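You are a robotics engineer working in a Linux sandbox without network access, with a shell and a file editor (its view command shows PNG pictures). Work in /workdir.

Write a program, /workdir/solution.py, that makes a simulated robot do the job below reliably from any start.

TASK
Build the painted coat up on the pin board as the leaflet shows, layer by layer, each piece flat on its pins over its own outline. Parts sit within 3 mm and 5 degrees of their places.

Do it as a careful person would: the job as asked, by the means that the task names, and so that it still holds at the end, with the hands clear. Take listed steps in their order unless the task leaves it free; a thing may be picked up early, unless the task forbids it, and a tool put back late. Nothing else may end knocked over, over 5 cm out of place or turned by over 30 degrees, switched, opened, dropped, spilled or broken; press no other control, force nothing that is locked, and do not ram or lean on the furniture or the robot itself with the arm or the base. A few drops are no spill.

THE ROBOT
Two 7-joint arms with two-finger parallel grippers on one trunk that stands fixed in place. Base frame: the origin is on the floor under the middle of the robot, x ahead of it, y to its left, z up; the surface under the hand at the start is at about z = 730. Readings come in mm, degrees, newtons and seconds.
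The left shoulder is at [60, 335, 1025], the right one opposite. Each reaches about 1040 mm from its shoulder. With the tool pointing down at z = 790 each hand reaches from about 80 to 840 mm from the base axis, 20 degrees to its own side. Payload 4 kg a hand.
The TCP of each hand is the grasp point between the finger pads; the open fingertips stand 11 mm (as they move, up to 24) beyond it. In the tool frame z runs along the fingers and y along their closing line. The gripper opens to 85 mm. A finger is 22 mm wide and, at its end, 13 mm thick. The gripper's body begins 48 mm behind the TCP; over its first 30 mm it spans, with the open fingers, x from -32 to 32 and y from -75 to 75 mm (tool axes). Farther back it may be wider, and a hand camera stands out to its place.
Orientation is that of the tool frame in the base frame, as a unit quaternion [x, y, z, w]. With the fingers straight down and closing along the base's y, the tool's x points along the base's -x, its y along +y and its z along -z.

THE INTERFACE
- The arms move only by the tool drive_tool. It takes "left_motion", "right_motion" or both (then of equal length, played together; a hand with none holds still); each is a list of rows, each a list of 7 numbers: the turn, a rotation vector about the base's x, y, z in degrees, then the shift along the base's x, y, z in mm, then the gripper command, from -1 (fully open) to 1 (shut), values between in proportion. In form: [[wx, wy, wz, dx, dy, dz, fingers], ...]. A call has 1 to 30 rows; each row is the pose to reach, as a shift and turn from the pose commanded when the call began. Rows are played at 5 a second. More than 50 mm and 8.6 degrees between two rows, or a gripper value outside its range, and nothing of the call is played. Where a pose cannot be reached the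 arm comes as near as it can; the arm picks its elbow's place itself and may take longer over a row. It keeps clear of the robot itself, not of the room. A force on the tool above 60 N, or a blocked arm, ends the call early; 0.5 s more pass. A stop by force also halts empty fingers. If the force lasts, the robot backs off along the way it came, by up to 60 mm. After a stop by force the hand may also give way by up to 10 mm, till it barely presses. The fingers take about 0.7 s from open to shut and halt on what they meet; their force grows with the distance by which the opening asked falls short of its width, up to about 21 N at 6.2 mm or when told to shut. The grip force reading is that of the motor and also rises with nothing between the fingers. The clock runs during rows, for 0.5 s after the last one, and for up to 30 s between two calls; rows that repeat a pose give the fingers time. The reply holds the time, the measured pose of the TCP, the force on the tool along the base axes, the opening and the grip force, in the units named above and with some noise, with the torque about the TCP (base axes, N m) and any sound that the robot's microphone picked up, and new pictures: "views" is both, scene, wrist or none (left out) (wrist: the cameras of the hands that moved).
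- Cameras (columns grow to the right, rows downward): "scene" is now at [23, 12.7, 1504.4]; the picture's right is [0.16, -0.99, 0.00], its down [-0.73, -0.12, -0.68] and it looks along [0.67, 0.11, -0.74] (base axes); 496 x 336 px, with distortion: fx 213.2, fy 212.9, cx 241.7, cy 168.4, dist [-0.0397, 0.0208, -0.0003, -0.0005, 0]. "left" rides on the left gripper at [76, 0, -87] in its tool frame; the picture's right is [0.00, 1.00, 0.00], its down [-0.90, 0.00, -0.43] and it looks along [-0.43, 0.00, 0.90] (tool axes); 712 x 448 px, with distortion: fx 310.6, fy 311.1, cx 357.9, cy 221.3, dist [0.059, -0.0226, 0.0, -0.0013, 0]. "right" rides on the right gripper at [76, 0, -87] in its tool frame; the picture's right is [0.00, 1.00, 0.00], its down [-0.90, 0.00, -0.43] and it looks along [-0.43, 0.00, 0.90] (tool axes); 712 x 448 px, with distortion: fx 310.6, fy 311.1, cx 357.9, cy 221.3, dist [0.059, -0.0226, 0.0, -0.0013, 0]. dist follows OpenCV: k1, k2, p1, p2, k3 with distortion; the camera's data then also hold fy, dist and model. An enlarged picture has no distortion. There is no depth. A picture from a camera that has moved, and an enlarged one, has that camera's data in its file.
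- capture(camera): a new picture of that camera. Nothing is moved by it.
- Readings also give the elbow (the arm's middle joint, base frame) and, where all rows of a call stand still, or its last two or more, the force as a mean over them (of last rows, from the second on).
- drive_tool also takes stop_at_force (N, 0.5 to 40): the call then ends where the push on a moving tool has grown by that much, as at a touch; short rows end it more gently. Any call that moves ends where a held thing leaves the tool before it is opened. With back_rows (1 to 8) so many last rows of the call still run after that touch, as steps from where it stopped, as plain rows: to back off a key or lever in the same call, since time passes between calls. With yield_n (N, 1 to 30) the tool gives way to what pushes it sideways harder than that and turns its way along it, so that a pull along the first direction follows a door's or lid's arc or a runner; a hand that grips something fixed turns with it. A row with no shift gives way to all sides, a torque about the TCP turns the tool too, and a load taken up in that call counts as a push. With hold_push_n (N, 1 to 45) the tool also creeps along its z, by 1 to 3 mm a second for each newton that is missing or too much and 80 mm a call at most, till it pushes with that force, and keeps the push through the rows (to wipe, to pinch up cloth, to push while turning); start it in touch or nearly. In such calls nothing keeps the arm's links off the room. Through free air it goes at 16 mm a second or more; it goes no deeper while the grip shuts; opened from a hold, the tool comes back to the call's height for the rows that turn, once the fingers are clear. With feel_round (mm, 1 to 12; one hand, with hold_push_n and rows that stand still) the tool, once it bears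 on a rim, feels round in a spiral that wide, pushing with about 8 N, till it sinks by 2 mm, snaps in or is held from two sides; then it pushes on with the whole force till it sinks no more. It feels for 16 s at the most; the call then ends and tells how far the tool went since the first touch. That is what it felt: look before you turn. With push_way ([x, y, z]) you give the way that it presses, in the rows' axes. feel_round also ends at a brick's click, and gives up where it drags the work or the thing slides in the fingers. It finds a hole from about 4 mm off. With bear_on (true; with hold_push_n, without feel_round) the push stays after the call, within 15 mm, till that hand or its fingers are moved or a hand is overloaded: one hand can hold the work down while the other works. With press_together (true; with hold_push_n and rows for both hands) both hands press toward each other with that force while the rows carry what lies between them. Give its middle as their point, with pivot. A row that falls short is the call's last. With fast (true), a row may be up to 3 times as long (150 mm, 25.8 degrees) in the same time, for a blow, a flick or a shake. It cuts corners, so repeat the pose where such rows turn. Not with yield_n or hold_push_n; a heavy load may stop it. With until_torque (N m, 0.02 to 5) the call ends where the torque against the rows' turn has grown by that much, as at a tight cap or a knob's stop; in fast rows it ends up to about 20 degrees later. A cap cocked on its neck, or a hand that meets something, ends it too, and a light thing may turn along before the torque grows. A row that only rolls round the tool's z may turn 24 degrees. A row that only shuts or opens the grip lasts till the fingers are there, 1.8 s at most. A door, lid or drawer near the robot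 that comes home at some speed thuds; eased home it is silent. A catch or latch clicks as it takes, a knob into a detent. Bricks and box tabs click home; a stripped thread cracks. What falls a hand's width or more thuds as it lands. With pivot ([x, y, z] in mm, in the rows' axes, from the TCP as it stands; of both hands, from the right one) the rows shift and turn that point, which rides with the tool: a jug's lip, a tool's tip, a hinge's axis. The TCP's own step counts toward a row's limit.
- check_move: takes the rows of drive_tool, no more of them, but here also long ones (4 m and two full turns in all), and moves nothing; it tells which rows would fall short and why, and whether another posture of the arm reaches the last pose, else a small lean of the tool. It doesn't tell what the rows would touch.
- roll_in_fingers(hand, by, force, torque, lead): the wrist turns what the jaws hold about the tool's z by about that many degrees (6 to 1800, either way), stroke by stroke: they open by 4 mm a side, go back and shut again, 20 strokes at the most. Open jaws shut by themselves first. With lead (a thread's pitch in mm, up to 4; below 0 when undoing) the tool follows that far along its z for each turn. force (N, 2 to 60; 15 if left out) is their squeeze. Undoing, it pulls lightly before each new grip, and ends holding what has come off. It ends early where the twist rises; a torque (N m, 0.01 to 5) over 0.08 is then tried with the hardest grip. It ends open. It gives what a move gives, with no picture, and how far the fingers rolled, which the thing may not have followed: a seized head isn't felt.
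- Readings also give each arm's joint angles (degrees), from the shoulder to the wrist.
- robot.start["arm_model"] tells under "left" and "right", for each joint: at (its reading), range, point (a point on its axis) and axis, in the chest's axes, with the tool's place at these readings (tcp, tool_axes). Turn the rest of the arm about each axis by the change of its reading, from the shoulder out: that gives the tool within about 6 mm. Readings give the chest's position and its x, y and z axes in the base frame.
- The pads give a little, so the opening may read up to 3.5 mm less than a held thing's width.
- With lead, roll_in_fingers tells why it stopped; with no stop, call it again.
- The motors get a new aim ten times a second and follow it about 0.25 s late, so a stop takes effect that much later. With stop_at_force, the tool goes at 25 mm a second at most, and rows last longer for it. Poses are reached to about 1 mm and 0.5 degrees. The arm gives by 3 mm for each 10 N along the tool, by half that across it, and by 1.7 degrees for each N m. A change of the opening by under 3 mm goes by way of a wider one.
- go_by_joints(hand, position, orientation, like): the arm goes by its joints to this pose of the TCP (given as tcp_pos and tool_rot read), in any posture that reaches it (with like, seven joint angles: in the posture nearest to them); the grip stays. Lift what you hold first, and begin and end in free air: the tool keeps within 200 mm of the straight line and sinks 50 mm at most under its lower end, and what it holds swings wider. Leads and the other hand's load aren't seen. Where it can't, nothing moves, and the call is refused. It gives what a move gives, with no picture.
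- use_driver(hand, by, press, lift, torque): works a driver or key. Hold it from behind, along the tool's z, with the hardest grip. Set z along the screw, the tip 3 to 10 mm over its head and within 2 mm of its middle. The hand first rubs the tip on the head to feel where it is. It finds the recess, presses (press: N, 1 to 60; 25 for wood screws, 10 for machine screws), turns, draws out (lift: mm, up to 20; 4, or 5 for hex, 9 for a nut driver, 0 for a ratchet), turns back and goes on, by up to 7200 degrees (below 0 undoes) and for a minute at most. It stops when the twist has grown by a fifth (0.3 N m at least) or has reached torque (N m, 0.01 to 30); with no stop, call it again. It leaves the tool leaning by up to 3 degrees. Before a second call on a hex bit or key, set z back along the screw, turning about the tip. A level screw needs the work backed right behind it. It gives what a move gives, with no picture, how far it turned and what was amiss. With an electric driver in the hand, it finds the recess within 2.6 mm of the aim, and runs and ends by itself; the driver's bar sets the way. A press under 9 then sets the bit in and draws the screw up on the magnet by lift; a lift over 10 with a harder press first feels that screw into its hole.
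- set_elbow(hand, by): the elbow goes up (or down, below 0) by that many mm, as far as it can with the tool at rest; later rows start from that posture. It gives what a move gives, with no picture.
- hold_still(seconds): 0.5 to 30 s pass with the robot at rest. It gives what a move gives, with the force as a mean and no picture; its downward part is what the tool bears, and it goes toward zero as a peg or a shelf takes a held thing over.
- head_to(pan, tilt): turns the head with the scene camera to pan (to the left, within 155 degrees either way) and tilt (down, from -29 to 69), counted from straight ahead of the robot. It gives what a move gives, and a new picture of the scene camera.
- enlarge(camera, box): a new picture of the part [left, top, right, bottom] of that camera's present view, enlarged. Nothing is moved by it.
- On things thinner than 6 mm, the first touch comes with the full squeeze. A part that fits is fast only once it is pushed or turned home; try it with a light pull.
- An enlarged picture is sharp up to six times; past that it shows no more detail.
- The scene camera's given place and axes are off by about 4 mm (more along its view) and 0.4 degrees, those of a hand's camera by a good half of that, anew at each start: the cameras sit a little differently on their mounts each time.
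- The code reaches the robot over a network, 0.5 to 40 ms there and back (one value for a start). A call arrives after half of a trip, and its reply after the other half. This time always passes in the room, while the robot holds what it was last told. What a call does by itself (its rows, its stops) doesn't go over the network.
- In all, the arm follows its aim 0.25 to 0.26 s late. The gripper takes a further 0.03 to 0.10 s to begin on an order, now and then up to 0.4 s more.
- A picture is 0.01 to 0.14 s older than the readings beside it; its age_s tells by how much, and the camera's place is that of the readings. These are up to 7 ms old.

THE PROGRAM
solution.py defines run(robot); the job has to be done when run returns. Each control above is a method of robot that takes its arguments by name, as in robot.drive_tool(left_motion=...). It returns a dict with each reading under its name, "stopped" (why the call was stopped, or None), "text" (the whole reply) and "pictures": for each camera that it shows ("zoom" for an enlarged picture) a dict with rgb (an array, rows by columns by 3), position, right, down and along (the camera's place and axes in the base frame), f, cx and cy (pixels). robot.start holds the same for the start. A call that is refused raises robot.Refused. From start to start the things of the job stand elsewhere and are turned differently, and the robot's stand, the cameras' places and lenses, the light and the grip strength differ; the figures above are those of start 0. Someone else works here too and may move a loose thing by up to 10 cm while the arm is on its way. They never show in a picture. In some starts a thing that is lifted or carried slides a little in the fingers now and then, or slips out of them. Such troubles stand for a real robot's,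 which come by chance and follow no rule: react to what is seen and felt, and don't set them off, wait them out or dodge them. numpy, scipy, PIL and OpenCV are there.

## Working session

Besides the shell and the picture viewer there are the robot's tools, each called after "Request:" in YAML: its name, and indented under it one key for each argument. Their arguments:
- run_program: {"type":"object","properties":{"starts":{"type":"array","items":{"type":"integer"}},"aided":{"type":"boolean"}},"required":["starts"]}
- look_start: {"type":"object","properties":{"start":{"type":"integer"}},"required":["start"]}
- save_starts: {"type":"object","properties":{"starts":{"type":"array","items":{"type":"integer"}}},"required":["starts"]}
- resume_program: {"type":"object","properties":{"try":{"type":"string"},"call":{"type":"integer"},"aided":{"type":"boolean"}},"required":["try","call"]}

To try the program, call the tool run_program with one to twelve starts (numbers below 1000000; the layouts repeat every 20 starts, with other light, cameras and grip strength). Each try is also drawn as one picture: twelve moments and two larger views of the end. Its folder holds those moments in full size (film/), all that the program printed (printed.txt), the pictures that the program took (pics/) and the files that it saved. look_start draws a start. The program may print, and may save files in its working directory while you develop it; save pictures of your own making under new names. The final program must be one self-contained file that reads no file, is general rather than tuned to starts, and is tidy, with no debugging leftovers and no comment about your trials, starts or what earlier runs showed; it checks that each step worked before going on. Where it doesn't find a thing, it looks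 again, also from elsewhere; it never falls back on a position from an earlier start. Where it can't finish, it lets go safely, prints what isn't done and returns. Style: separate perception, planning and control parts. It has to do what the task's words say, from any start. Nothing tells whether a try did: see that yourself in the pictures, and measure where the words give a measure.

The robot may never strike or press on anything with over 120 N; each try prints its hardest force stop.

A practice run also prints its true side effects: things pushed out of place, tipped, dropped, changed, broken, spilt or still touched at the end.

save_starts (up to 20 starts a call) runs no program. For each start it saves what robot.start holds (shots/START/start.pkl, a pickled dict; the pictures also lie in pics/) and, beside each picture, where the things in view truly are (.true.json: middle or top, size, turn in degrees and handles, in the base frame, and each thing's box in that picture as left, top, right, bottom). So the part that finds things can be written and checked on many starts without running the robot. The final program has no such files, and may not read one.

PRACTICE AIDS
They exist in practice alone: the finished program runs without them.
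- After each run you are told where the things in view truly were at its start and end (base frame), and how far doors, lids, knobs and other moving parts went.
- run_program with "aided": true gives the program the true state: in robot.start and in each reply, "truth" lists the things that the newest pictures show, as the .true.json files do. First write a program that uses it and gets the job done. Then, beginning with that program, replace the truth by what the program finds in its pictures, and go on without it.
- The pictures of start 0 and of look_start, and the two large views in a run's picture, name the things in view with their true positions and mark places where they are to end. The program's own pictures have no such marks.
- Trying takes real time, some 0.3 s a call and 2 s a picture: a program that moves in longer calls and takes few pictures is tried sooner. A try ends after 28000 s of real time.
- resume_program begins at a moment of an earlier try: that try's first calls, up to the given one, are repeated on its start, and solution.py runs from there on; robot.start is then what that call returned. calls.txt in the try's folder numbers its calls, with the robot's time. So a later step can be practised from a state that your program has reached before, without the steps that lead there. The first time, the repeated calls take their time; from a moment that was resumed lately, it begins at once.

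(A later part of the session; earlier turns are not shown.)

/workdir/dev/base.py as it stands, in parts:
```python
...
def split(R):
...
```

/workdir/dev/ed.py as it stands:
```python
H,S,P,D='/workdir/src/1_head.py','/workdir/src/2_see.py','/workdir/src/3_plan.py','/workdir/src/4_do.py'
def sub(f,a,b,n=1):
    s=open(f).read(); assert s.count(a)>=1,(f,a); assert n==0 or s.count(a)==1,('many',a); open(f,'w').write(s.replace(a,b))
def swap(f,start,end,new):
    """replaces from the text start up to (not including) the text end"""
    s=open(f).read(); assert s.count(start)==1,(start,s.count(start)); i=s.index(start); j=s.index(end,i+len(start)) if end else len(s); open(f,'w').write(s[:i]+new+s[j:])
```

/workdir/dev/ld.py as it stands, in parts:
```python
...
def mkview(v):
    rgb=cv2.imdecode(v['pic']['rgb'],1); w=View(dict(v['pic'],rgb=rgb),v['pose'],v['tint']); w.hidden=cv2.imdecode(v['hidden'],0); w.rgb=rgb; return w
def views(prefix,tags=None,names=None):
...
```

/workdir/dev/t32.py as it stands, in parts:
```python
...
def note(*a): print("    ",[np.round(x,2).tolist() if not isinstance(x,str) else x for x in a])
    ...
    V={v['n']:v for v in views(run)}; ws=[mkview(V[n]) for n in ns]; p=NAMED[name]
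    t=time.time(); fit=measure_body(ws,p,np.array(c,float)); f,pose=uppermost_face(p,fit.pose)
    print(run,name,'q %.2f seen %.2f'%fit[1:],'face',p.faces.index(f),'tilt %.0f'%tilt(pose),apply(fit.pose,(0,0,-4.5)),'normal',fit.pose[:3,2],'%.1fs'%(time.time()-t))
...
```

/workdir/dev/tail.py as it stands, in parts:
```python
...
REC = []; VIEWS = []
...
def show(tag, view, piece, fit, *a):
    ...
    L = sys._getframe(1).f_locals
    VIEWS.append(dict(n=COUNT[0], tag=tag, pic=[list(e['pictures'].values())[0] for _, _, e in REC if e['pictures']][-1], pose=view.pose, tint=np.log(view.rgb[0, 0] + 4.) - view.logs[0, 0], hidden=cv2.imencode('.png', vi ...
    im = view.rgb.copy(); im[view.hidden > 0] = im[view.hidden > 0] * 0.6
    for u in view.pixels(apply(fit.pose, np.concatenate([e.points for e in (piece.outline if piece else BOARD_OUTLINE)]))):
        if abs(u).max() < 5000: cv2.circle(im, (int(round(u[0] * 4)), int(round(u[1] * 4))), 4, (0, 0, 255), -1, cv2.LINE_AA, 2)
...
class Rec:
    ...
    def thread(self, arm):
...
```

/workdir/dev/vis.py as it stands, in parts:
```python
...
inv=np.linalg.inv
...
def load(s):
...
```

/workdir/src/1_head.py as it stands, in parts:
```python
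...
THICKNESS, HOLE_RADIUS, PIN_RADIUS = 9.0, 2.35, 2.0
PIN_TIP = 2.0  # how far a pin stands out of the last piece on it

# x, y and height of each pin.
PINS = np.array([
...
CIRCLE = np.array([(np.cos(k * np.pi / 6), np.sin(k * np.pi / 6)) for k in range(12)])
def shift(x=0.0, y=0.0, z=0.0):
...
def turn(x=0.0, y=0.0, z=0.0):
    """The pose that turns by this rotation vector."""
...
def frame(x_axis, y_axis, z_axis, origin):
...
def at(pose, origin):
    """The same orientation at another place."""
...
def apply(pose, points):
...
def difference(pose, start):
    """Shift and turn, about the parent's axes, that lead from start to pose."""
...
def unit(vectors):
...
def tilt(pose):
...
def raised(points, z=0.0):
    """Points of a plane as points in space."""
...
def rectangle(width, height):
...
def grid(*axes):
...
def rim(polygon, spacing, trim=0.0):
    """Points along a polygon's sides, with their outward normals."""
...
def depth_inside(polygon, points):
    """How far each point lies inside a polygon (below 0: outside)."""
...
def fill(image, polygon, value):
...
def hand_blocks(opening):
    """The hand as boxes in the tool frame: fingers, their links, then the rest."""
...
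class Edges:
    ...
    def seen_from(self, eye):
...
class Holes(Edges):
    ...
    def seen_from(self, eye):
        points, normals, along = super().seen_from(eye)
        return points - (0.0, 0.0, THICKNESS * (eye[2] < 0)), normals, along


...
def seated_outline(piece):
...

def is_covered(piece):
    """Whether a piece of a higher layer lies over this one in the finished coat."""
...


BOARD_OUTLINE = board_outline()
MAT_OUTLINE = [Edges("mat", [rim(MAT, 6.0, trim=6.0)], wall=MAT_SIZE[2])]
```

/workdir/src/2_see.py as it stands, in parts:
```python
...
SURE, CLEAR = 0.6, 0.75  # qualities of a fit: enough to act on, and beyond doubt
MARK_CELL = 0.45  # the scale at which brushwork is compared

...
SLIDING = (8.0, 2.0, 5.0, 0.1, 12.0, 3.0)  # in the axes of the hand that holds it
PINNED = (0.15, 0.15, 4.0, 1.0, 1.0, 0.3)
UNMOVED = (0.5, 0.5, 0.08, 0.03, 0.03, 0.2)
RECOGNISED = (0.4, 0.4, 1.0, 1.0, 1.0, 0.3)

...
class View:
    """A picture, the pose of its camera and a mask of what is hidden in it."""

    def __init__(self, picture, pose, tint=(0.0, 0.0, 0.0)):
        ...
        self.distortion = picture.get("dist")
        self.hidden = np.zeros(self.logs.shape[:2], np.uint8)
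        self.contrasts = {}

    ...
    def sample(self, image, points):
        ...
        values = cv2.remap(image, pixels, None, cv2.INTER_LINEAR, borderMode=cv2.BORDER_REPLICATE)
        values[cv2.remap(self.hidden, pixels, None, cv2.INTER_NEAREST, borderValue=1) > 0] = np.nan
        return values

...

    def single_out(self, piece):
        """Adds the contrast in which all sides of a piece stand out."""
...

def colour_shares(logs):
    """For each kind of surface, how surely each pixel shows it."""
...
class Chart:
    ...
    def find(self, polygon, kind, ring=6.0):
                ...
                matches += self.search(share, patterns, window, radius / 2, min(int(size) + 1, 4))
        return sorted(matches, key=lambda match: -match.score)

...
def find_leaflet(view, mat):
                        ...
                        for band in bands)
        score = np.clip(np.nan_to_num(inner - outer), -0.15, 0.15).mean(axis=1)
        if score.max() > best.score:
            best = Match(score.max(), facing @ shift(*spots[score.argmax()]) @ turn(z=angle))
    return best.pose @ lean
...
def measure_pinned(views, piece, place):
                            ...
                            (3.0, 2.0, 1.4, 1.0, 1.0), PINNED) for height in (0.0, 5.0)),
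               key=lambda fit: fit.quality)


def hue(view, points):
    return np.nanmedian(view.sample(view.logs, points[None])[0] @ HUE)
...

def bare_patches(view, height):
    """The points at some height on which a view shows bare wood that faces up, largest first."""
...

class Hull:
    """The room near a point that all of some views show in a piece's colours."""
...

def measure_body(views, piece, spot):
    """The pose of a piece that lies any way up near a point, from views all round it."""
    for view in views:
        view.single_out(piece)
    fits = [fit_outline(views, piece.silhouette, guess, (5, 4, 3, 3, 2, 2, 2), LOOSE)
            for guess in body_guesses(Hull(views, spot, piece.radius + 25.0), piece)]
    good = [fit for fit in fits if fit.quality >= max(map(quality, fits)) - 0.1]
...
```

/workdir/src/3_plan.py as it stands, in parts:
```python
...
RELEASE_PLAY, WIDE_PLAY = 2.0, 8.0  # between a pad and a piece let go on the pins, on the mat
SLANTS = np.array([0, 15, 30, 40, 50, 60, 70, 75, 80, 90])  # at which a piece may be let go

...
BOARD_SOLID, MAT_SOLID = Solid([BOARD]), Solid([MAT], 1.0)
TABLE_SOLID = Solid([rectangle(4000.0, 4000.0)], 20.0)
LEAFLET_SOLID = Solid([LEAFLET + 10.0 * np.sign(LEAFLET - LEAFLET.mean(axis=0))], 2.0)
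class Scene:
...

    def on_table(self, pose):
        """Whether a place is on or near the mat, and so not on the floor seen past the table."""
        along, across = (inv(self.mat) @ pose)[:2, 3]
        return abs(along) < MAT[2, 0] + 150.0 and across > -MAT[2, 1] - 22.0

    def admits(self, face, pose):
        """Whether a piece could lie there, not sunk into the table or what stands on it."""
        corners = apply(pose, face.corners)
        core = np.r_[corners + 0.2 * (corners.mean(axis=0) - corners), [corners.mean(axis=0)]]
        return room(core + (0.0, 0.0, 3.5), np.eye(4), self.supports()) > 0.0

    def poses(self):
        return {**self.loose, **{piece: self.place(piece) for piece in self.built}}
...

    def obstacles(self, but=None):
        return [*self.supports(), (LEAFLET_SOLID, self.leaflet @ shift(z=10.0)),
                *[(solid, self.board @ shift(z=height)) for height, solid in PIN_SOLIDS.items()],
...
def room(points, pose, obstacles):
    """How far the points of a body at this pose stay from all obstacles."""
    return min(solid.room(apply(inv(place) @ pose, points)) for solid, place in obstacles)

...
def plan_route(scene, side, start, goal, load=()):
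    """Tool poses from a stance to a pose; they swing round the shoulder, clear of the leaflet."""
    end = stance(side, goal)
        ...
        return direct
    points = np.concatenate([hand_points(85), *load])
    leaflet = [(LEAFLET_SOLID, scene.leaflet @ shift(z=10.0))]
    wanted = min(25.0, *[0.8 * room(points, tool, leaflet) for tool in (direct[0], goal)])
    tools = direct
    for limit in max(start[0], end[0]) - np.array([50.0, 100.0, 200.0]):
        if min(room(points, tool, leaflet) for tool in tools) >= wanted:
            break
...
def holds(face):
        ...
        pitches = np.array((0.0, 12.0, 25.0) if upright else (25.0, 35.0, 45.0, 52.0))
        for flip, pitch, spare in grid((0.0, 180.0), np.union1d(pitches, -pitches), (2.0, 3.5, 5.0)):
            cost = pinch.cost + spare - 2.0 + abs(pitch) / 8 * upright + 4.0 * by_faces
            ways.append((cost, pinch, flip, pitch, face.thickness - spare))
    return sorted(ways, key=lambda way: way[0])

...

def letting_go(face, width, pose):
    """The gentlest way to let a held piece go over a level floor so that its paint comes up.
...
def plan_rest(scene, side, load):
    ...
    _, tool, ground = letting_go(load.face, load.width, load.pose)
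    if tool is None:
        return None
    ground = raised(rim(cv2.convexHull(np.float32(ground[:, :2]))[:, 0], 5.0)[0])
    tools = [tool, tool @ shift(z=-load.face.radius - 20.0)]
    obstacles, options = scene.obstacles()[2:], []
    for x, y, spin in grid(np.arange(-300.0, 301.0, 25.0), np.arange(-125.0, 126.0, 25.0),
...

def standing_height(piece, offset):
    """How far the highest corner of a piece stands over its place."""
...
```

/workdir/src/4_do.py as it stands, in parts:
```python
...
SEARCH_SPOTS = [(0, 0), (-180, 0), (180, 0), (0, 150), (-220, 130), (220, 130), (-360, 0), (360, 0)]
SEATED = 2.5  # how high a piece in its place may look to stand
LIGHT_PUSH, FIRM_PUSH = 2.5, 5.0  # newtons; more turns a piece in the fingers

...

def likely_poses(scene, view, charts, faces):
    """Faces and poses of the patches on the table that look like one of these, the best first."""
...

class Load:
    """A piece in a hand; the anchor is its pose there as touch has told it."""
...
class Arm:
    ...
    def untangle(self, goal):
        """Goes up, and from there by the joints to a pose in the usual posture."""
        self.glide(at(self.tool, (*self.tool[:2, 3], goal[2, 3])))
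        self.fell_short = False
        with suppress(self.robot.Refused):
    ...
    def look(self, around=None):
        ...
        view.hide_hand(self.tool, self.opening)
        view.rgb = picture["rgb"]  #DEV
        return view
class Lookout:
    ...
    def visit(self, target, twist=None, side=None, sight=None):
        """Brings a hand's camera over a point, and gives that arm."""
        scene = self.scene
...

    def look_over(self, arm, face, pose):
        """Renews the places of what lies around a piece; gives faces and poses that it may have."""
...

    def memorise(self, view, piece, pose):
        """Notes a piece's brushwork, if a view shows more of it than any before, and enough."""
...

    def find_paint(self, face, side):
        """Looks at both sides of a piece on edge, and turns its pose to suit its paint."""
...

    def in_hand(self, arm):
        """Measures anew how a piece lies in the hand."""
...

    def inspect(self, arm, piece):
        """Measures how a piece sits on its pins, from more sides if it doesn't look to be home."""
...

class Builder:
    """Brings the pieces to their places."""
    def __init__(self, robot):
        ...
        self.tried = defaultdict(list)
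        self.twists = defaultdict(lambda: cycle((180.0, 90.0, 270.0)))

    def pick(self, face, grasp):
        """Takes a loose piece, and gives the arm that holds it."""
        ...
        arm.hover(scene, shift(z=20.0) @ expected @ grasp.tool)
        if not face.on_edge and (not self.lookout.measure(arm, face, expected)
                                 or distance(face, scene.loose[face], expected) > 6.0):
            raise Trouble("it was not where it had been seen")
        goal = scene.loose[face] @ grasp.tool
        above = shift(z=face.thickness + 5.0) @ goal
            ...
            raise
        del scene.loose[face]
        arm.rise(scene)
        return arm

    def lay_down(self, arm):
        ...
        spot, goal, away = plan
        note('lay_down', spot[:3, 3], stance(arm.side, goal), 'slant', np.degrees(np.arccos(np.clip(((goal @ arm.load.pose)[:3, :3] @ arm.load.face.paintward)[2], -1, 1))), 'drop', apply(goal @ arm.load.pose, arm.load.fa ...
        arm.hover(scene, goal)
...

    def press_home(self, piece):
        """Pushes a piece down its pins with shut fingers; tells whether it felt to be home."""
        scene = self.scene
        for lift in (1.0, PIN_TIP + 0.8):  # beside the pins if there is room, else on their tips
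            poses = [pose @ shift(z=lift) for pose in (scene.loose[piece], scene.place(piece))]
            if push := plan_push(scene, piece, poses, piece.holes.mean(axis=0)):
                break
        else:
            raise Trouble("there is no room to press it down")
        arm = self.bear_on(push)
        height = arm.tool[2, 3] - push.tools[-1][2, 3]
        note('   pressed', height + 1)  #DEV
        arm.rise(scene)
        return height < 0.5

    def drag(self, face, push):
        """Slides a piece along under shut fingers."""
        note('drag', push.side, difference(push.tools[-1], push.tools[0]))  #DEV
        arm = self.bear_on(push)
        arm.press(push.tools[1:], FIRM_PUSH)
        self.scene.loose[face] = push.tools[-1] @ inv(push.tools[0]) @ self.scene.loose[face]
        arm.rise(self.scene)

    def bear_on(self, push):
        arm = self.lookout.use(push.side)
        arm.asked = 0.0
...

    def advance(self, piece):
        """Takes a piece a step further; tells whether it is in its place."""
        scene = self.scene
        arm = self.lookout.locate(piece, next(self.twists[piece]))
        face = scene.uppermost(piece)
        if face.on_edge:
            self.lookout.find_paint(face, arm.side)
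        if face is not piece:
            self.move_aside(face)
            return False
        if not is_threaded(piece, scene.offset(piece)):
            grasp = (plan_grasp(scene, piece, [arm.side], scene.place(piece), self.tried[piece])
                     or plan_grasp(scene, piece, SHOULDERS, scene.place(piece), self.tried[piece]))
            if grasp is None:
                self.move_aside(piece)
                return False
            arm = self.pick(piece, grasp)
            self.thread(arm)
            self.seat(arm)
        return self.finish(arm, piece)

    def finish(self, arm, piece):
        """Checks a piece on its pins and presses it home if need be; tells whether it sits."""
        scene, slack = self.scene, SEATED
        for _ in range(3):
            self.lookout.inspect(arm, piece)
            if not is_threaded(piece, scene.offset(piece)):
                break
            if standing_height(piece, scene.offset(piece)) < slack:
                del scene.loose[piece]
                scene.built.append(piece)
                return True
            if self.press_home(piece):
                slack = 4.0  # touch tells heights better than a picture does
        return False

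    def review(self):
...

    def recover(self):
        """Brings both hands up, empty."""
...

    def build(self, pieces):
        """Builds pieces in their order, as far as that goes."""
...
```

View /workdir/dev/a.png

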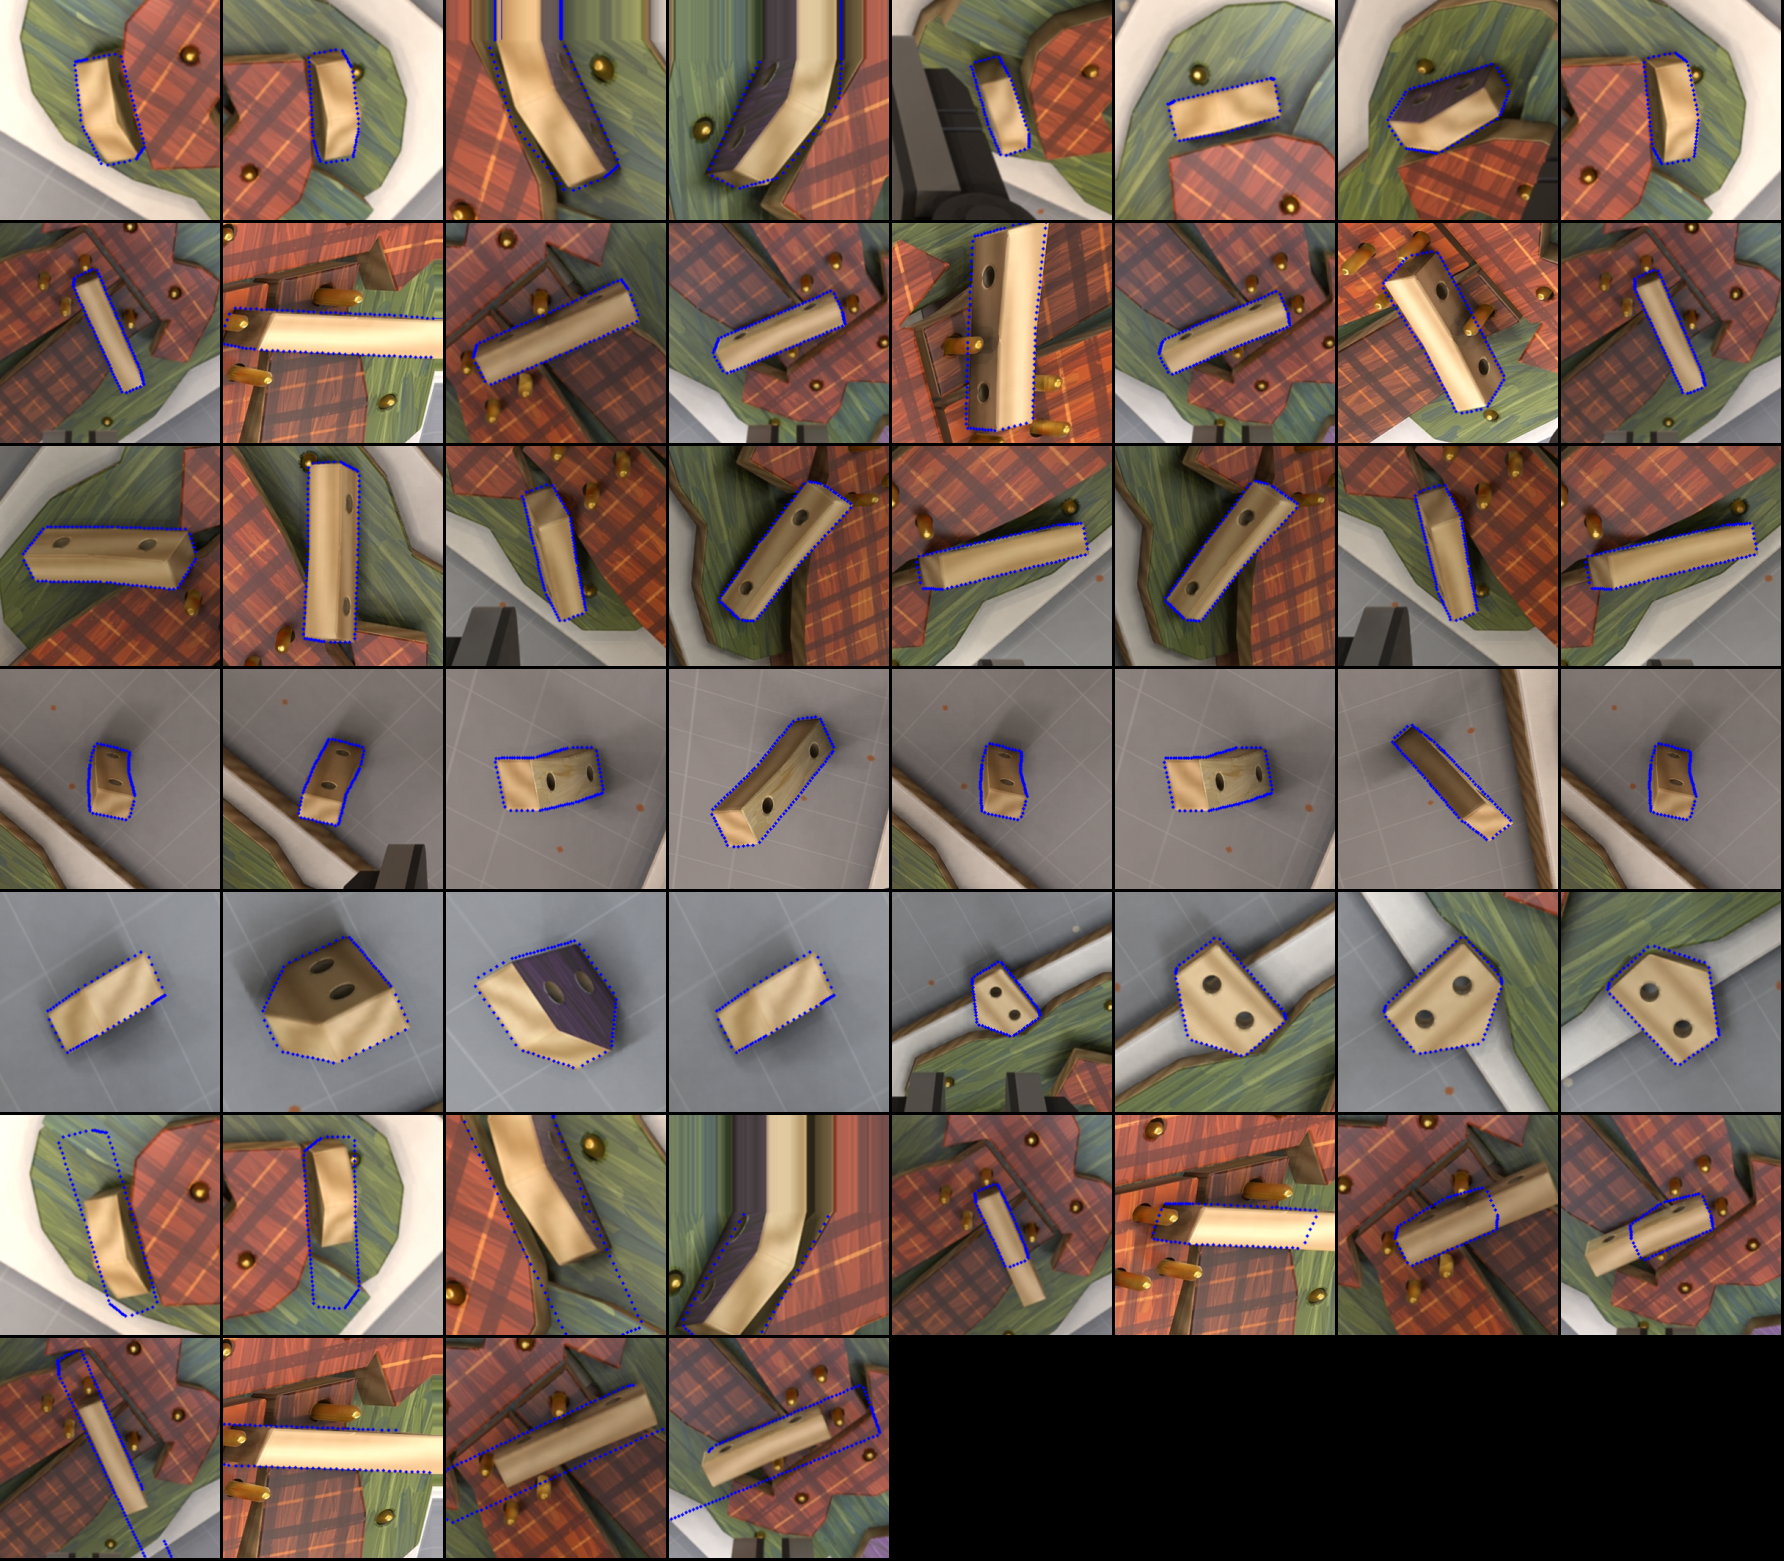

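```bash
cd /workdir && cat > dev/e29.py <<'E'
from ed import *
# ---------------- head
sub(H,'''# x, y and height of each pin.''','''# The workplace in the frame of the mat: the table top, and the shelf and walls beside it.
TABLE = np.array([(-440, -205), (905, -205), (905, 490), (-440, 490)])
WALLS = np.array([(-1500, 170), (-425, 170), (-425, 470), (885, 470), (885, -1000),
                  (1500, -1000), (1500, 1000), (-1500, 1000)])

# x, y and height of each pin.''')
sub(H,'''        points, normals, along = super().seen_from(eye)
        return points - (0.0, 0.0, THICKNESS * (eye[2] < 0)), normals, along''','''        facing = unit(eye)[2]
        points, normals, along = (part[:None if abs(facing) > 0.3 else 1]
                                  for part in super().seen_from(eye))
        return points - (0.0, 0.0, THICKNESS * (facing < 0)), normals, along''')
swap(H,'def is_covered','BOARD_OUTLINE =','''def covers(upper, piece):
    """Whether one piece lies over another in the finished coat."""
    points = apply(inv(upper.place) @ piece.place, piece.underside)
    return upper.place[2, 3] > piece.place[2, 3] and depth_inside(upper.polygon, points).max() > 0


''')
# ---------------- see
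sub(S,'''    """A picture, the pose of its camera and a mask of what is hidden in it."""''','''    """A picture, the pose of its camera and, for each pixel, the height up to which it's hidden."""''')
sub(S,"self.hidden = np.zeros(self.logs.shape[:2], np.uint8)","self.hidden = np.full(self.logs.shape[:2], -FAR, np.float32)")
sub(S,'''        values[cv2.remap(self.hidden, pixels, None, cv2.INTER_NEAREST, borderValue=1) > 0] = np.nan
''','''        heights = cv2.remap(self.hidden, pixels, None, cv2.INTER_NEAREST, borderValue=FAR)
        values[heights > points[..., 2]] = np.nan
''')
swap(S,'    def single_out','def colour_shares','''    def single_out(self, piece, known):
        """Adds the contrast in which all sides of a piece stand out among known ones."""
        shares = colour_shares(cv2.GaussianBlur(self.logs, (0, 0), 1.2))
        wood, paint = shares["wood"] + shares["shaded wood"], 0.7 * shares[piece.paint]
        for face, pose in known.items():
            top = self.cover(face, pose, 0.0)
            self.hidden[top] = np.maximum(self.hidden[top], pose[2, 3] - 5.0)
            paint[top] *= face.piece.paint != piece.paint
            wood[top] *= face.piece.paint != "cream"
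        self.contrasts["body"] = [wood + paint]

    def hide(self, corners):
        """Marks what a convex body covers."""
        fill(self.hidden, cv2.convexHull(self.pixels(corners).astype(np.float32))[:, 0], FAR)

    def hide_hand(self, tool, opening):
        for block in hand_blocks(opening)[:-3]:
            self.hide(apply(tool, block))

    def cover(self, face, pose, depth=1.0):
        """The pixels that show a piece, down to a share of its thickness."""
        top, bottom = np.split(self.pixels(apply(pose, face.corners)), 2)
        mask = np.zeros(self.hidden.shape, np.uint8)
        for share in np.linspace(0.0, depth, 12):
            fill(mask, top + share * (bottom - top), 1)
        return cv2.dilate(mask, np.ones((5, 5), np.uint8)) > 0

    def hide_piece(self, face, pose):
        self.hidden[self.cover(face, pose)] = FAR


''')
sub(S,'''MARK_CELL = 0.45''','''FAR = 1e6
MARK_CELL = 0.45''')
sub(S,'''PINNED = (0.15, 0.15, 4.0, 1.0, 1.0, 0.3)
''','''PINNED = (0.15, 0.15, 4.0, 1.0, 1.0, 0.3)
UNPINNED = (2.0, 2.0, 6.0, 5.0, 5.0, 3.0)
''')
sub(S,'''def measure_body(views, piece, spot):
    """The pose of a piece that lies any way up near a point, from views all round it."""
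    for view in views:
        view.single_out(piece)
''','''def measure_body(views, piece, spot, known):
    """The pose of a piece that lies any way up near a point, from views all round it."""
    for view in views:
        view.single_out(piece, known)
''')
sub(S,"piece.radius + 25.0), piece)","piece.radius + 35.0), piece)")
swap(S,'def bare_patches','class Hull','''def bare_patches(chart):
    """The middles of the patches of bare wood that face up, the largest first."""
    wood = cv2.morphologyEx(np.uint8(chart.shares["wood"] > 0.4), cv2.MORPH_OPEN, np.ones((3, 3)))
    _, _, stats, middles = cv2.connectedComponentsWithStats(wood)
    order = [k for k in np.argsort(-stats[:, 4]) if k and stats[k, 4] * chart.cell ** 2 > 50.0]
    return [chart.plane @ shift(*(chart.corner + chart.cell * middles[k])) for k in order]


''')
sub(S,'''               key=lambda fit: fit.quality)


def hue''','''               key=quality)


def measure_placed(views, piece):
    """The pose in the board's frame of a piece that ought to be on its pins."""
    pinned = measure_pinned(views, piece, piece.place)
    free = max((fit_outline(views, seated_outline(piece), piece.place @ shift(z=height),
                            (8.0, 6.0, 4.0, 3.0, 2.0, 1.4, 1.0, 1.0), UNPINNED)
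                for height in (0.0, 7.0)), key=quality)
    note('      pinned', piece.name, pinned.quality, pinned.seen, difference(pinned.pose, piece.place), 'free', free.quality, difference(free.pose, piece.place))  #DEV
    return free if free.quality > pinned.quality + 0.12 else pinned


def hue''')
sub(S,"key=lambda fit: fit.quality)","key=quality)",0) if "key=lambda fit: fit.quality)" in open(S).read() else None
sub(S,"return sorted(matches, key=lambda match: -match.score)","return sorted(matches, key=score, reverse=True)")
sub(S,'''        score = np.clip(np.nan_to_num(inner - outer), -0.15, 0.15).mean(axis=1)
        if score.max() > best.score:
            best = Match(score.max(), facing @ shift(*spots[score.argmax()]) @ turn(z=angle))''','''        steps = np.clip(np.nan_to_num(inner - outer), -0.15, 0.15).mean(axis=1)
        if steps.max() > best.score:
            best = Match(steps.max(), facing @ shift(*spots[steps.argmax()]) @ turn(z=angle))''')
# ---------------- plan
sub(P,"TABLE_SOLID = Solid([rectangle(4000.0, 4000.0)], 20.0)","TABLE_SOLID, WALL_SOLID = Solid([rectangle(4000.0, 4000.0)], 20.0), Solid([WALLS], 5.0)")
swap(P,'    def on_table','    def admits','''    def on_table(self, pose):
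        return depth_inside(TABLE, [(inv(self.mat) @ pose)[:2, 3]])[0] > 12.0

    def on_board(self, face):
        """Whether a loose piece reaches over the board."""
        return depth_inside(BOARD, apply(inv(self.board) @ self.loose[face], face.corners)).max() > 0

    def over(self, piece):
        """The built pieces that lie on one."""
        return [upper for upper in self.built if covers(upper, piece)]

''')
sub(P,'''    def obstacles(self, but=None):
        return [*self.supports(), (LEAFLET_SOLID, self.leaflet @ shift(z=10.0)),''','''    def uprights(self):
        return [(LEAFLET_SOLID, self.leaflet @ shift(z=10.0)), (WALL_SOLID, self.mat @ shift(z=FAR))]

    def obstacles(self, but=None):
        return [*self.supports(), *self.uprights(),''')
sub(P,"return min(solid.room(apply(inv(place) @ pose, points)) for solid, place in obstacles)","return min([FAR, *(solid.room(apply(inv(place) @ pose, points)) for solid, place in obstacles)])")
sub(P,"they swing round the shoulder, clear of the leaflet.","they swing round the shoulder, clear of what is tall.")
sub(P,'''    points = np.concatenate([hand_points(85), *load])
    leaflet = [(LEAFLET_SOLID, scene.leaflet @ shift(z=10.0))]
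    wanted = min(25.0, *[0.8 * room(points, tool, leaflet) for tool in (direct[0], goal)])''','''    points, uprights = np.concatenate([hand_points(85), *load]), scene.uprights()
    wanted = min(25.0, *[0.8 * room(points, tool, uprights) for tool in (direct[0], goal)])''')
sub(P,"if min(room(points, tool, leaflet) for tool in tools)","if min(room(points, tool, uprights) for tool in tools)")
swap(P,'''        for flip, pitch, spare in grid(''','''    return sorted(ways''','''        deepest = min(face.thickness - 2.0, 10.0 if by_faces else FAR)
        for flip, pitch, spare in grid((0.0, 180.0), np.union1d(pitches, -pitches), (0.0, 1.5, 3.0)):
            cost = pinch.cost + spare + abs(pitch) / 8 * upright + 4.0 * by_faces
            ways.append((cost, pinch, flip, pitch, deepest - spare * (1 + by_faces)))
''')
sub(P,'''def letting_go(''','''def plan_escape(scene, face):
    """The least level shift that brings a piece out from under the overhangs of the coat."""
    roofs = [(SOLIDS[one], scene.place(one) @ shift(z=1.0 - THICKNESS)) for one in scene.built]
    points = raised(rim(face.polygon, 2.0)[0])
    steps = [shift(*length * way) for length in np.arange(0.0, 13.0, 2.0) for way in CIRCLE]
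    return next((step for step in steps if room(points, step @ scene.loose[face], roofs) > 2.5),
                steps[0])


def letting_go(''')
# ---------------- do
sub(D,'''SEATED = 2.5''','''SIGHTS = raised(0.5 * CIRCLE[::3], -0.866)  # lines of sight from all round
SEATED = 2.5''')
swap(D,'def likely_poses','class Load:','''def lying(scene, view, piece, poses):
    """Poses at the right heights for some that a view suggests; those off the table are left out."""
    found = []
    for pose in poses:
        pose = scene.resting(piece, pose, pose[:3, 3] - view.pose[:3, 3])
        if scene.on_table(pose) and all(norm((pose - other)[:3, 3]) > 12.0 for other in found):
            found.append(pose)
    return found


''')
sub(D,'''        """Goes up, and from there by the joints to a pose in the usual posture."""
        self.glide(at(self.tool, (*self.tool[:2, 3], goal[2, 3])))
''','''        """Draws back and up, and goes from there by the joints to a pose in the usual posture."""
        back = 60.0 * unit(SHOULDERS[self.side][:2] - self.tool[:2, 3]) * self.fell_short
        self.glide(shift(*back) @ self.tool, guard=10.0)
        self.glide(at(self.tool, (*self.tool[:2, 3], goal[2, 3])), guard=10.0)
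''')
sub(D,'''        """Brings a hand's camera over a point, and gives that arm."""''','''        """Brings a hand's camera over a point; gives that arm, or None if it has no room."""''')
sub(D,'''        if tool is None:
            raise Trouble("there is no place to look from")
        arm.travel(scene, tool)
        return arm
''','''        if tool is None:
            return None
        arm.travel(scene, tool)
        return arm
''')
swap(D,'    def look_over','    def memorise','''    def look_over(self, arm, piece, pose):
        """Renews the places of what lies around a piece; gives the poses that it may have."""
        scene, view = self.scene, arm.look()
        self.hide_fixtures(view)
        plane = at(scene.mat, (*pose[:2, 3], scene.mat[2, 3] + THICKNESS))
        found = spot_pieces(Chart([view], plane, (440.0, 440.0), 1.5), scene.wanting(), 0.3)
        poses = [pose]
        if piece in found:
            poses.insert(0 if found[piece].score > SURE else 1, found[piece].pose)
        scene.loose.update({other: match.pose for other, match in found.items()
                            if match.score > SURE and scene.uppermost(other) in (other, None)})
        note('look_over', {p.name: round(m.score, 2) for p, m in found.items()})  #DEV
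        for other in scene.loose.items():
            view.hide_piece(*other)
        scene.mat = fit_outline([view], MAT_OUTLINE, scene.mat, (10, 6, 3),
                                (4.0, 4.0, 0.01, 0.01, 0.01, 0.5)).pose
        return poses

    def gauge(self, view, piece, guess):
        """The pose of a loose piece that fits a close view best."""
        fit = measure_face(view, piece, guess)
        if fit.quality < CLEAR and piece in self.brushwork:
            fit = measure_brushwork(view, piece, self.brushwork[piece], guess)
        level = self.scene.resting(piece, fit.pose, fit.pose[:3, 3] - view.pose[:3, 3])
        return steadied(view, piece, fit, level)

    def measure(self, arm, piece, guess):
        """Renews a loose piece's pose from a close view; tells whether that worked."""
        view = arm.look(around(piece, guess, 14.0))
        fit = self.gauge(view, piece, guess)
        show('measure', view, piece, fit)  #DEV
        if not (is_genuine(view, piece, fit) and self.scene.admits(piece, fit.pose)):
            return False
        self.scene.forget(piece)
        self.scene.loose[piece] = fit.pose
        if fit.quality > 0.7:
            self.memorise(view, piece, fit.pose)
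        return True

''')
swap(D,'    def find_paint','    def in_hand','''    def confirm(self, piece, pose, twist):
        """Measures a piece that is thought to lie paint up; gives the arm that saw it, or None."""
        arm = self.visit(pose[:3, 3], twist)
        found = arm and any(self.measure(arm, piece, one) for one in self.look_over(arm, piece, pose))
        return arm if found else None

    def examine(self, piece, spot):
        """Measures a piece that may lie any way up near a point; gives the arm that saw it, or None."""
        scene, views = self.scene, []
        arm = self.use(handier_side(spot, scene.board[:3, 3]))
        for sight in SIGHTS:
            if self.visit(spot, None, arm.side, sight):
                views.append(arm.look(spot + raised((piece.radius + 40.0) * CIRCLE)))
                views[-1].hide(apply(scene.leaflet, raised(LEAFLET)))
        if len(views) < 2:
            return None
        known = {face: pose for face, pose in scene.poses().items() if face.piece is not piece}
        fit = measure_body(views, piece, spot + (0.0, 0.0, 10.0), known)
        face, pose = uppermost_face(piece, fit.pose)
        for view in views: show('body', view, face, fit._replace(pose=pose), spot)  #DEV
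        if fit.quality < 0.55 or not scene.admits(face, pose):
            return None
        scene.forget(piece)
        scene.loose[face] = pose
        return arm

    def scan(self, piece, spot, twist):
        """Looks around a point for a piece that may lie any way up, on top of anything.

        Gives the faces and poses that are worth a closer look.
        """
        scene, arm = self.scene, self.visit(spot, twist)
        if arm is None:
            return []
        view = arm.look()
        view.hide(apply(scene.leaflet, raised(LEAFLET)))
        low, guesses = at(scene.mat, (*spot[:2], scene.mat[2, 3] + THICKNESS)), []
        if piece in self.brushwork:
            match = recognise(view, self.brushwork[piece], low, (520.0, 440.0))
            note('scan by brushwork', spot, match.score, match.pose[:3, 3], tilt(match.pose))  #DEV
            guesses += [match.pose] if match.score else []
        for other, pose in scene.poses().items():
            if other.piece.paint == "cream":
                view.hide_piece(other, pose)
        bare = lying(scene, view, piece, bare_patches(Chart([view], low, (560.0, 440.0), 1.5)))
        for other, pose in scene.poses().items():
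            if other.piece.paint == piece.paint:
                view.hide_piece(other, pose)
        charts = [Chart([view], low, (560.0, 440.0), 1.5),
                  Chart([view], scene.board @ shift(z=33.0), (260.0, 320.0), 1.5)]
        matches = sorted((match for chart in charts for match in chart.find(piece.polygon, piece.paint)
                          if match.score > 0.2), key=score, reverse=True)
        fits = []
        for guess in guesses + lying(scene, view, piece, [pose for _, pose in matches])[:3]:
            close = arm.look(around(piece, guess, 30.0))
            fit = self.gauge(close, piece, guess)
            show('lead', close, piece, fit)  #DEV
            if is_genuine(close, piece, fit) and scene.admits(piece, fit.pose):
                fits.append(fit)
        note('scan', spot, [pose[:3, 3].round() for pose in bare])  #DEV
        return ([(piece, fit.pose) for fit in sorted(fits, key=quality, reverse=True)[:2]]
                + [(piece.faces[1], pose) for pose in bare[:3]])

    def leads(self, piece, twist):
        """The faces and poses that a piece may have; it looks ever farther for them."""
        scene = self.scene
        for face, pose in scene.leads(piece):
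            yield face, pose
            yield from self.scan(piece, pose[:3, 3], twist)
        self.survey()
        yield from scene.leads(piece)
        for spot in apply(scene.mat, raised(SEARCH_SPOTS)):
            yield from self.scan(piece, spot, twist)

    def locate(self, piece, twist):
        """Finds and measures a piece and its neighbours; gives the arm that saw it."""
        scene, examined = self.scene, []
        for face, pose in self.leads(piece, twist):
            if face is piece:
                arm = self.confirm(piece, pose, twist)
            elif all(norm(pose[:3, 3] - spot) > 15.0 for spot in examined):
                examined.append(pose[:3, 3])
                arm = self.examine(piece, pose[:3, 3])
            else:
                continue
            if arm:
                for other in neighbours(scene, scene.uppermost(piece)):
                    if other is other.piece:
                        self.measure(arm, other, scene.loose[other])
                return arm
            scene.forget(piece)
        raise Lost("it was not found")

''')
sub(D,"key=lambda fit: fit.quality)\n        fit = steadied","key=quality)\n        fit = steadied")
swap(D,'    def inspect(','class Builder:','''    def board_view(self, side, twist, points):
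        """A close view of some points of the board, in the board's frame."""
        scene = self.scene
        arm = self.visit(scene.board[:3, 3], twist, side)
        if arm is None:
            raise Trouble("there is no place to look at the board from")
        self.sight_board(arm)
        view = arm.look(apply(scene.board, points))
        view.pose = inv(scene.board) @ view.pose
        return view

    def inspect(self, side, piece):
        """Measures how a piece sits on its pins, from more sides if it doesn't look to be home."""
        scene, views = self.scene, []
        for twist in (None, 90.0, 270.0, 180.0):
            views.append(self.board_view(side, twist, around(piece, piece.place, 12.0)))
            for upper in scene.over(piece):
                views[-1].hide_piece(upper, upper.place)
            fit = max((measure_placed(some, piece) for some in (views, views[-1:])),
                      key=lambda fit: fit.quality > 0.5)
            show('placed', views[-1], piece, fit, difference(fit.pose, piece.place), distance(piece, fit.pose, piece.place))  #DEV
            if fit.quality > 0.5 and (is_home(piece, inv(piece.place) @ fit.pose) or len(views) > 2):
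                scene.loose[piece] = scene.board @ fit.pose
                return
        scene.forget(piece)
        raise Trouble("it was not seen on its pins")

    def review(self):
        """Looks the coat over, and counts as loose what isn't seen in its place."""
        scene = self.scene
        views = [self.board_view(None, twist, raised(BOARD, 20.0)) for twist in (90.0, 180.0, 270.0)]
        for piece in sorted(scene.built, key=PIECES.index, reverse=True):
            fit = measure_placed(views, piece)
            for view in views: show('review', view, piece, fit, distance(piece, fit.pose, piece.place))  #DEV
            if fit.quality < 0.4 or not is_home(piece, inv(piece.place) @ fit.pose):
                scene.built.remove(piece)
                scene.loose[piece] = scene.board @ fit.pose
            for view in views:
                view.hide_piece(piece, fit.pose)
        return True


''')
sub(D,'''        self.twists = defaultdict(lambda: cycle((180.0, 90.0, 270.0)))
''','''        self.twists = defaultdict(lambda: cycle((180.0, 90.0, 270.0)))
        self.disturbed = False  # whether something was taken off the coat since it was looked over
''')
sub(D,'''        if not face.on_edge and (not self.lookout.measure(arm, face, expected)
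                                 or distance(face, scene.loose[face], expected) > 6.0):
            raise Trouble("it was not where it had been seen")
''','''        if face is face.piece and (not self.lookout.measure(arm, face, expected)
                                   or distance(face, scene.loose[face], expected) > 6.0):
            raise Trouble("it was not where it had been seen")
        self.disturbed |= scene.on_board(face)
''')
sub(D,'''        del scene.loose[face]
        arm.rise(scene)
        return arm
''','''        escape = plan_escape(scene, face)
        del scene.loose[face]
        if escape[:2, 3].any():
            note('   escape', escape[:2, 3])  #DEV
            arm.glide(shift(z=0.5) @ escape @ arm.tool, 2.0, guard=3.0)
        arm.rise(scene)
        return arm
''')
swap(D,'    def press_home','    def drag(','''    def press_home(self, piece):
        """Pushes a piece onto its pins and down with shut fingers; tells whether it felt to be home."""
        scene, offset = self.scene, self.scene.offset(piece)
        middle = np.average(piece.holes, axis=0, weights=np.maximum(hole_heights(piece, offset), 2.0))
        for lift in (1.0, PIN_TIP + 0.8):  # beside the pins if there is room, else on their tips
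            poses = [pose @ shift(z=lift) for pose in (scene.loose[piece], scene.place(piece))]
            if push := plan_push(scene, piece, poses, middle):
                break
        else:
            raise Trouble("there is no room to press it down")
        arm, top, home = self.bear_on(push), push.tools[0][2, 3], push.tools[-1]
        if entry := next_entry(piece, offset):
            top = arm.tool[2, 3]
            for moves in [[np.eye(4)] * 4, *plan_probes(piece, entry)]:
                arm.press([poses[1] @ move @ inv(poses[1]) @ home for move in moves], LIGHT_PUSH)
                note('      slide', difference(arm.tool, home))  #DEV
                if arm.tool[2, 3] < top - 2.5:
                    break
            arm.sink(FIRM_PUSH)
        height = arm.tool[2, 3] - home[2, 3]
        note('   pressed', height + 1)  #DEV
        arm.rise(scene)
        return height < 0.5

''')
sub(D,"arm, top, home = self.bear_on(push), push.tools[0][2, 3], push.tools[-1]","arm, home = self.bear_on(push), push.tools[-1]")
swap(D,'    def advance(','    def recover(','''    def advance(self, piece):
        """Takes a piece a step further; tells whether it is in its place."""
        scene = self.scene
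        if scene.over(piece):
            return self.finish(None, piece)
        arm = self.lookout.locate(piece, next(self.twists[piece]))
        if piece not in scene.loose:
            self.move_aside(scene.uppermost(piece))
            return False
        if not is_threaded(piece, scene.offset(piece)):
            grasp = (plan_grasp(scene, piece, [arm.side], scene.place(piece), self.tried[piece])
                     or plan_grasp(scene, piece, SHOULDERS, scene.place(piece), self.tried[piece]))
            if grasp is None:
                self.move_aside(piece)
                return False
            arm = self.pick(piece, grasp)
            self.thread(arm)
            self.seat(arm)
        return self.finish(arm.side, piece)

    def finish(self, side, piece):
        """Checks a piece on its pins and presses it home if need be; tells whether it sits."""
        scene, slack = self.scene, SEATED
        for _ in range(3):
            self.lookout.inspect(side, piece)
            if is_home(piece, scene.offset(piece), slack):
                del scene.loose[piece]
                scene.built.append(piece)
                return True
            if hole_error(piece, scene.offset(piece)) > 10.0:
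                break
            if self.press_home(piece):
                slack = 4.0  # touch tells heights better than a picture does
        return False

''')
swap(D,'    def build(self',None,'''    def build(self, piece, attempts):
        return self.persist(piece.name, partial(self.advance, piece), attempts)

    def mend(self):
        """Looks the coat over and brings back what has left its place."""
        built, self.disturbed = list(self.scene.built), False
        if not self.persist("look-over", self.lookout.review, SEARCHES):
            print("The coat could not be looked over.")
        for piece in self.scene.wanting():
            if piece in built:
                self.build(piece, SEARCHES)

    def work(self):
        scene = self.scene
        if self.persist("board", self.lookout.prepare, SEARCHES):
            for piece in PIECES:
                if not self.build(piece, ATTEMPTS):
                    break
                if self.disturbed or piece is PIECES[-1]:
                    self.mend()
        self.persist("hands", self.withdraw, SEARCHES)
        if scene.wanting():
            print("Not done:", ", ".join(piece.name for piece in scene.wanting()))
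        else:
            print("The coat is built.")


def run(robot):
    Builder(robot).work()
''')
sub(D,'''SEATED = 2.5  # how high a piece in its place may look to stand
''','')
sub(P,'''SLANTS = np''','''SEATED = 2.5  # how high a piece in its place may look to stand
SLANTS = np''')
swap(P,'def standing_height',None,'''def is_home(piece, offset, slack=SEATED):
    """Whether a piece is on its pins, with no corner higher than slack over its place."""
    return is_threaded(piece, offset) and apply(offset, raised(piece.polygon))[:, 2].max() < slack
''')
sub(D,"@ arm.load.pose)[:3, :3] @ arm.load.face.paintward)[2]","@ arm.load.pose)[:3, :3] @ arm.load.face.body[:3, 2])[2]")
T='/workdir/dev/tail.py'
sub(T,"hidden=cv2.imencode('.png', view.hidden)[1]","hidden=cv2.imencode('.png', np.uint8(view.hidden > 1e5))[1]")
sub(T,"im[view.hidden > 0] = im[view.hidden > 0] * 0.6","im[view.hidden > 1e5] = im[view.hidden > 1e5] * 0.6\n    P = fit.pose @ piece.body if piece else fit.pose; O = BOARD_OUTLINE if not piece else piece.outline if piece is piece.piece else piece.piece.silhouette")
sub(T,"apply(fit.pose, np.concatenate([e.points for e in (piece.outline if piece else BOARD_OUTLINE)]))","apply(P, np.concatenate([e.seen_from(apply(inv(P), view.pose[:3, 3]))[0] for e in O]))")
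sub(T,"pic=[list(e['pictures'].values())[0] for _, _, e in REC if e['pictures']][-1]","pic=view.pic")
sub(D,'''        view.rgb = picture["rgb"]  #DEV''','''        view.rgb, view.pic = picture["rgb"], REC[-1][2]['pictures'][next(iter(REC[-1][2]['pictures']))]  #DEV''')
sub('/workdir/dev/ld.py',"w.hidden=cv2.imdecode(v['hidden'],0)","w.hidden=np.where(cv2.imdecode(v['hidden'],0)>0,FAR,-FAR).astype(np.float32)")
E
cd dev && python e29.py && grep -n 'on_edge\|paintward\|standing_height\|is_covered\|likely_poses\|\.paint\b' ../src/*.py | cut -c1-150; sed -i 's/measure_body(ws,p,np.array(c,float))/measure_body(ws,p,np.array(c,float),KNOWN(run))/; s/^ims=\[\]/ims=[]\ndef KNOWN(run):\n    B=[v for v in views(run,("board",))][-1]["fit"]; return {q:B@q.place for q in PIECES[:4 if run.endswith("32") else 7]}/' t32.py && python t32.py | cut -c1-200
```

```text
../src/1_head.py:321:        self.name, self.paint, self.place = name, paint, shift(*middle, layer * THICKNESS)
../src/1_head.py:376:        if other.paint == piece.paint:
../src/1_head.py:378:    return [Edges(piece.paint, [(points[plain], normals[plain])])]
../src/2_see.py:78:        wood, paint = shares["wood"] + shares["shaded wood"], 0.7 * shares[piece.paint]
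../src/2_see.py:82:            paint[top] *= face.piece.paint != piece.paint
../src/2_see.py:83:            wood[top] *= face.piece.paint != "cream"
../src/2_see.py:324:              for match in chart.find(piece.polygon, piece.paint) if match.score > least]
../src/2_see.py:329:                    > 0.3 for other in found if other.paint == piece.paint)
../src/2_see.py:424:    if piece.paint != "cream":
../src/4_do.py:410:            if other.piece.paint == "cream":
../src/4_do.py:414:            if other.piece.paint == piece.paint:
../src/4_do.py:418:        matches = sorted((match for chart in charts for match in chart.find(piece.polygon, piece.paint)
024_start32 collar q 0.53 seen 0.70 face 6 tilt 36 [533.33  22.77 770.93] normal [0.65 0.76 0.08] 8.4s
024_start32 collar q 0.74 seen 0.80 face 6 tilt 2 [534.88  22.15 768.77] normal [0.67 0.74 0.03] 8.3s
024_start29 belt q 0.83 seen 0.97 face 5 tilt 1 [396.59  67.93 784.67] normal [ 0.97 -0.26  0.01] 7.5s
024_start29 belt q 0.78 seen 0.88 face 3 tilt 1 [396.65  68.21 784.61] normal [ 0.97 -0.26  0.01] 7.1s
024_start37 belt q 0.81 seen 1.00 face 3 tilt 32 [381.09  24.05 774.77] normal [-0.51 -0.77 -0.39] 8.0s
024_start37 belt q 0.75 seen 0.96 face 3 tilt 31 [381.2   24.05 774.86] normal [-0.53 -0.77 -0.35] 5.7s
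024_start28 belt q 0.94 seen 1.00 face 4 tilt 0 [425.73  -9.52 761.  ] normal [ 0.49 -0.87 -0.01] 8.0s
024_start28 belt q 0.95 seen 1.00 face 4 tilt 0 [425.79  -9.5  760.96] normal [ 0.48 -0.88 -0.  ] 7.0s
024_start32 collar q 0.87 seen 1.00 face 5 tilt 1 [489.76  97.79 752.77] normal [-0.02 -1.    0.  ] 6.1s
024_start32 collar q 0.85 seen 0.91 face 1 tilt 2 [498.36  54.17 755.48] normal [-0.02 -0.03 -1.  ] 7.2s
024_start32 belt q 0.34 seen 0.76 face 2 tilt 38 [537.07  21.56 786.27] normal [ 0.72  0.59 -0.36] 5.7s
024_start29 collar q 0.61 seen 0.92 face 4 tilt 29 [398.95  76.76 783.47] normal [ 0.97 -0.25 -0.02] 6.5s
024_start29 belt ties q 0.37 seen 0.68 face 3 tilt 6 [397.78  75.93 780.6 ] normal [ 0.96 -0.25 -0.11] 5.4s
```

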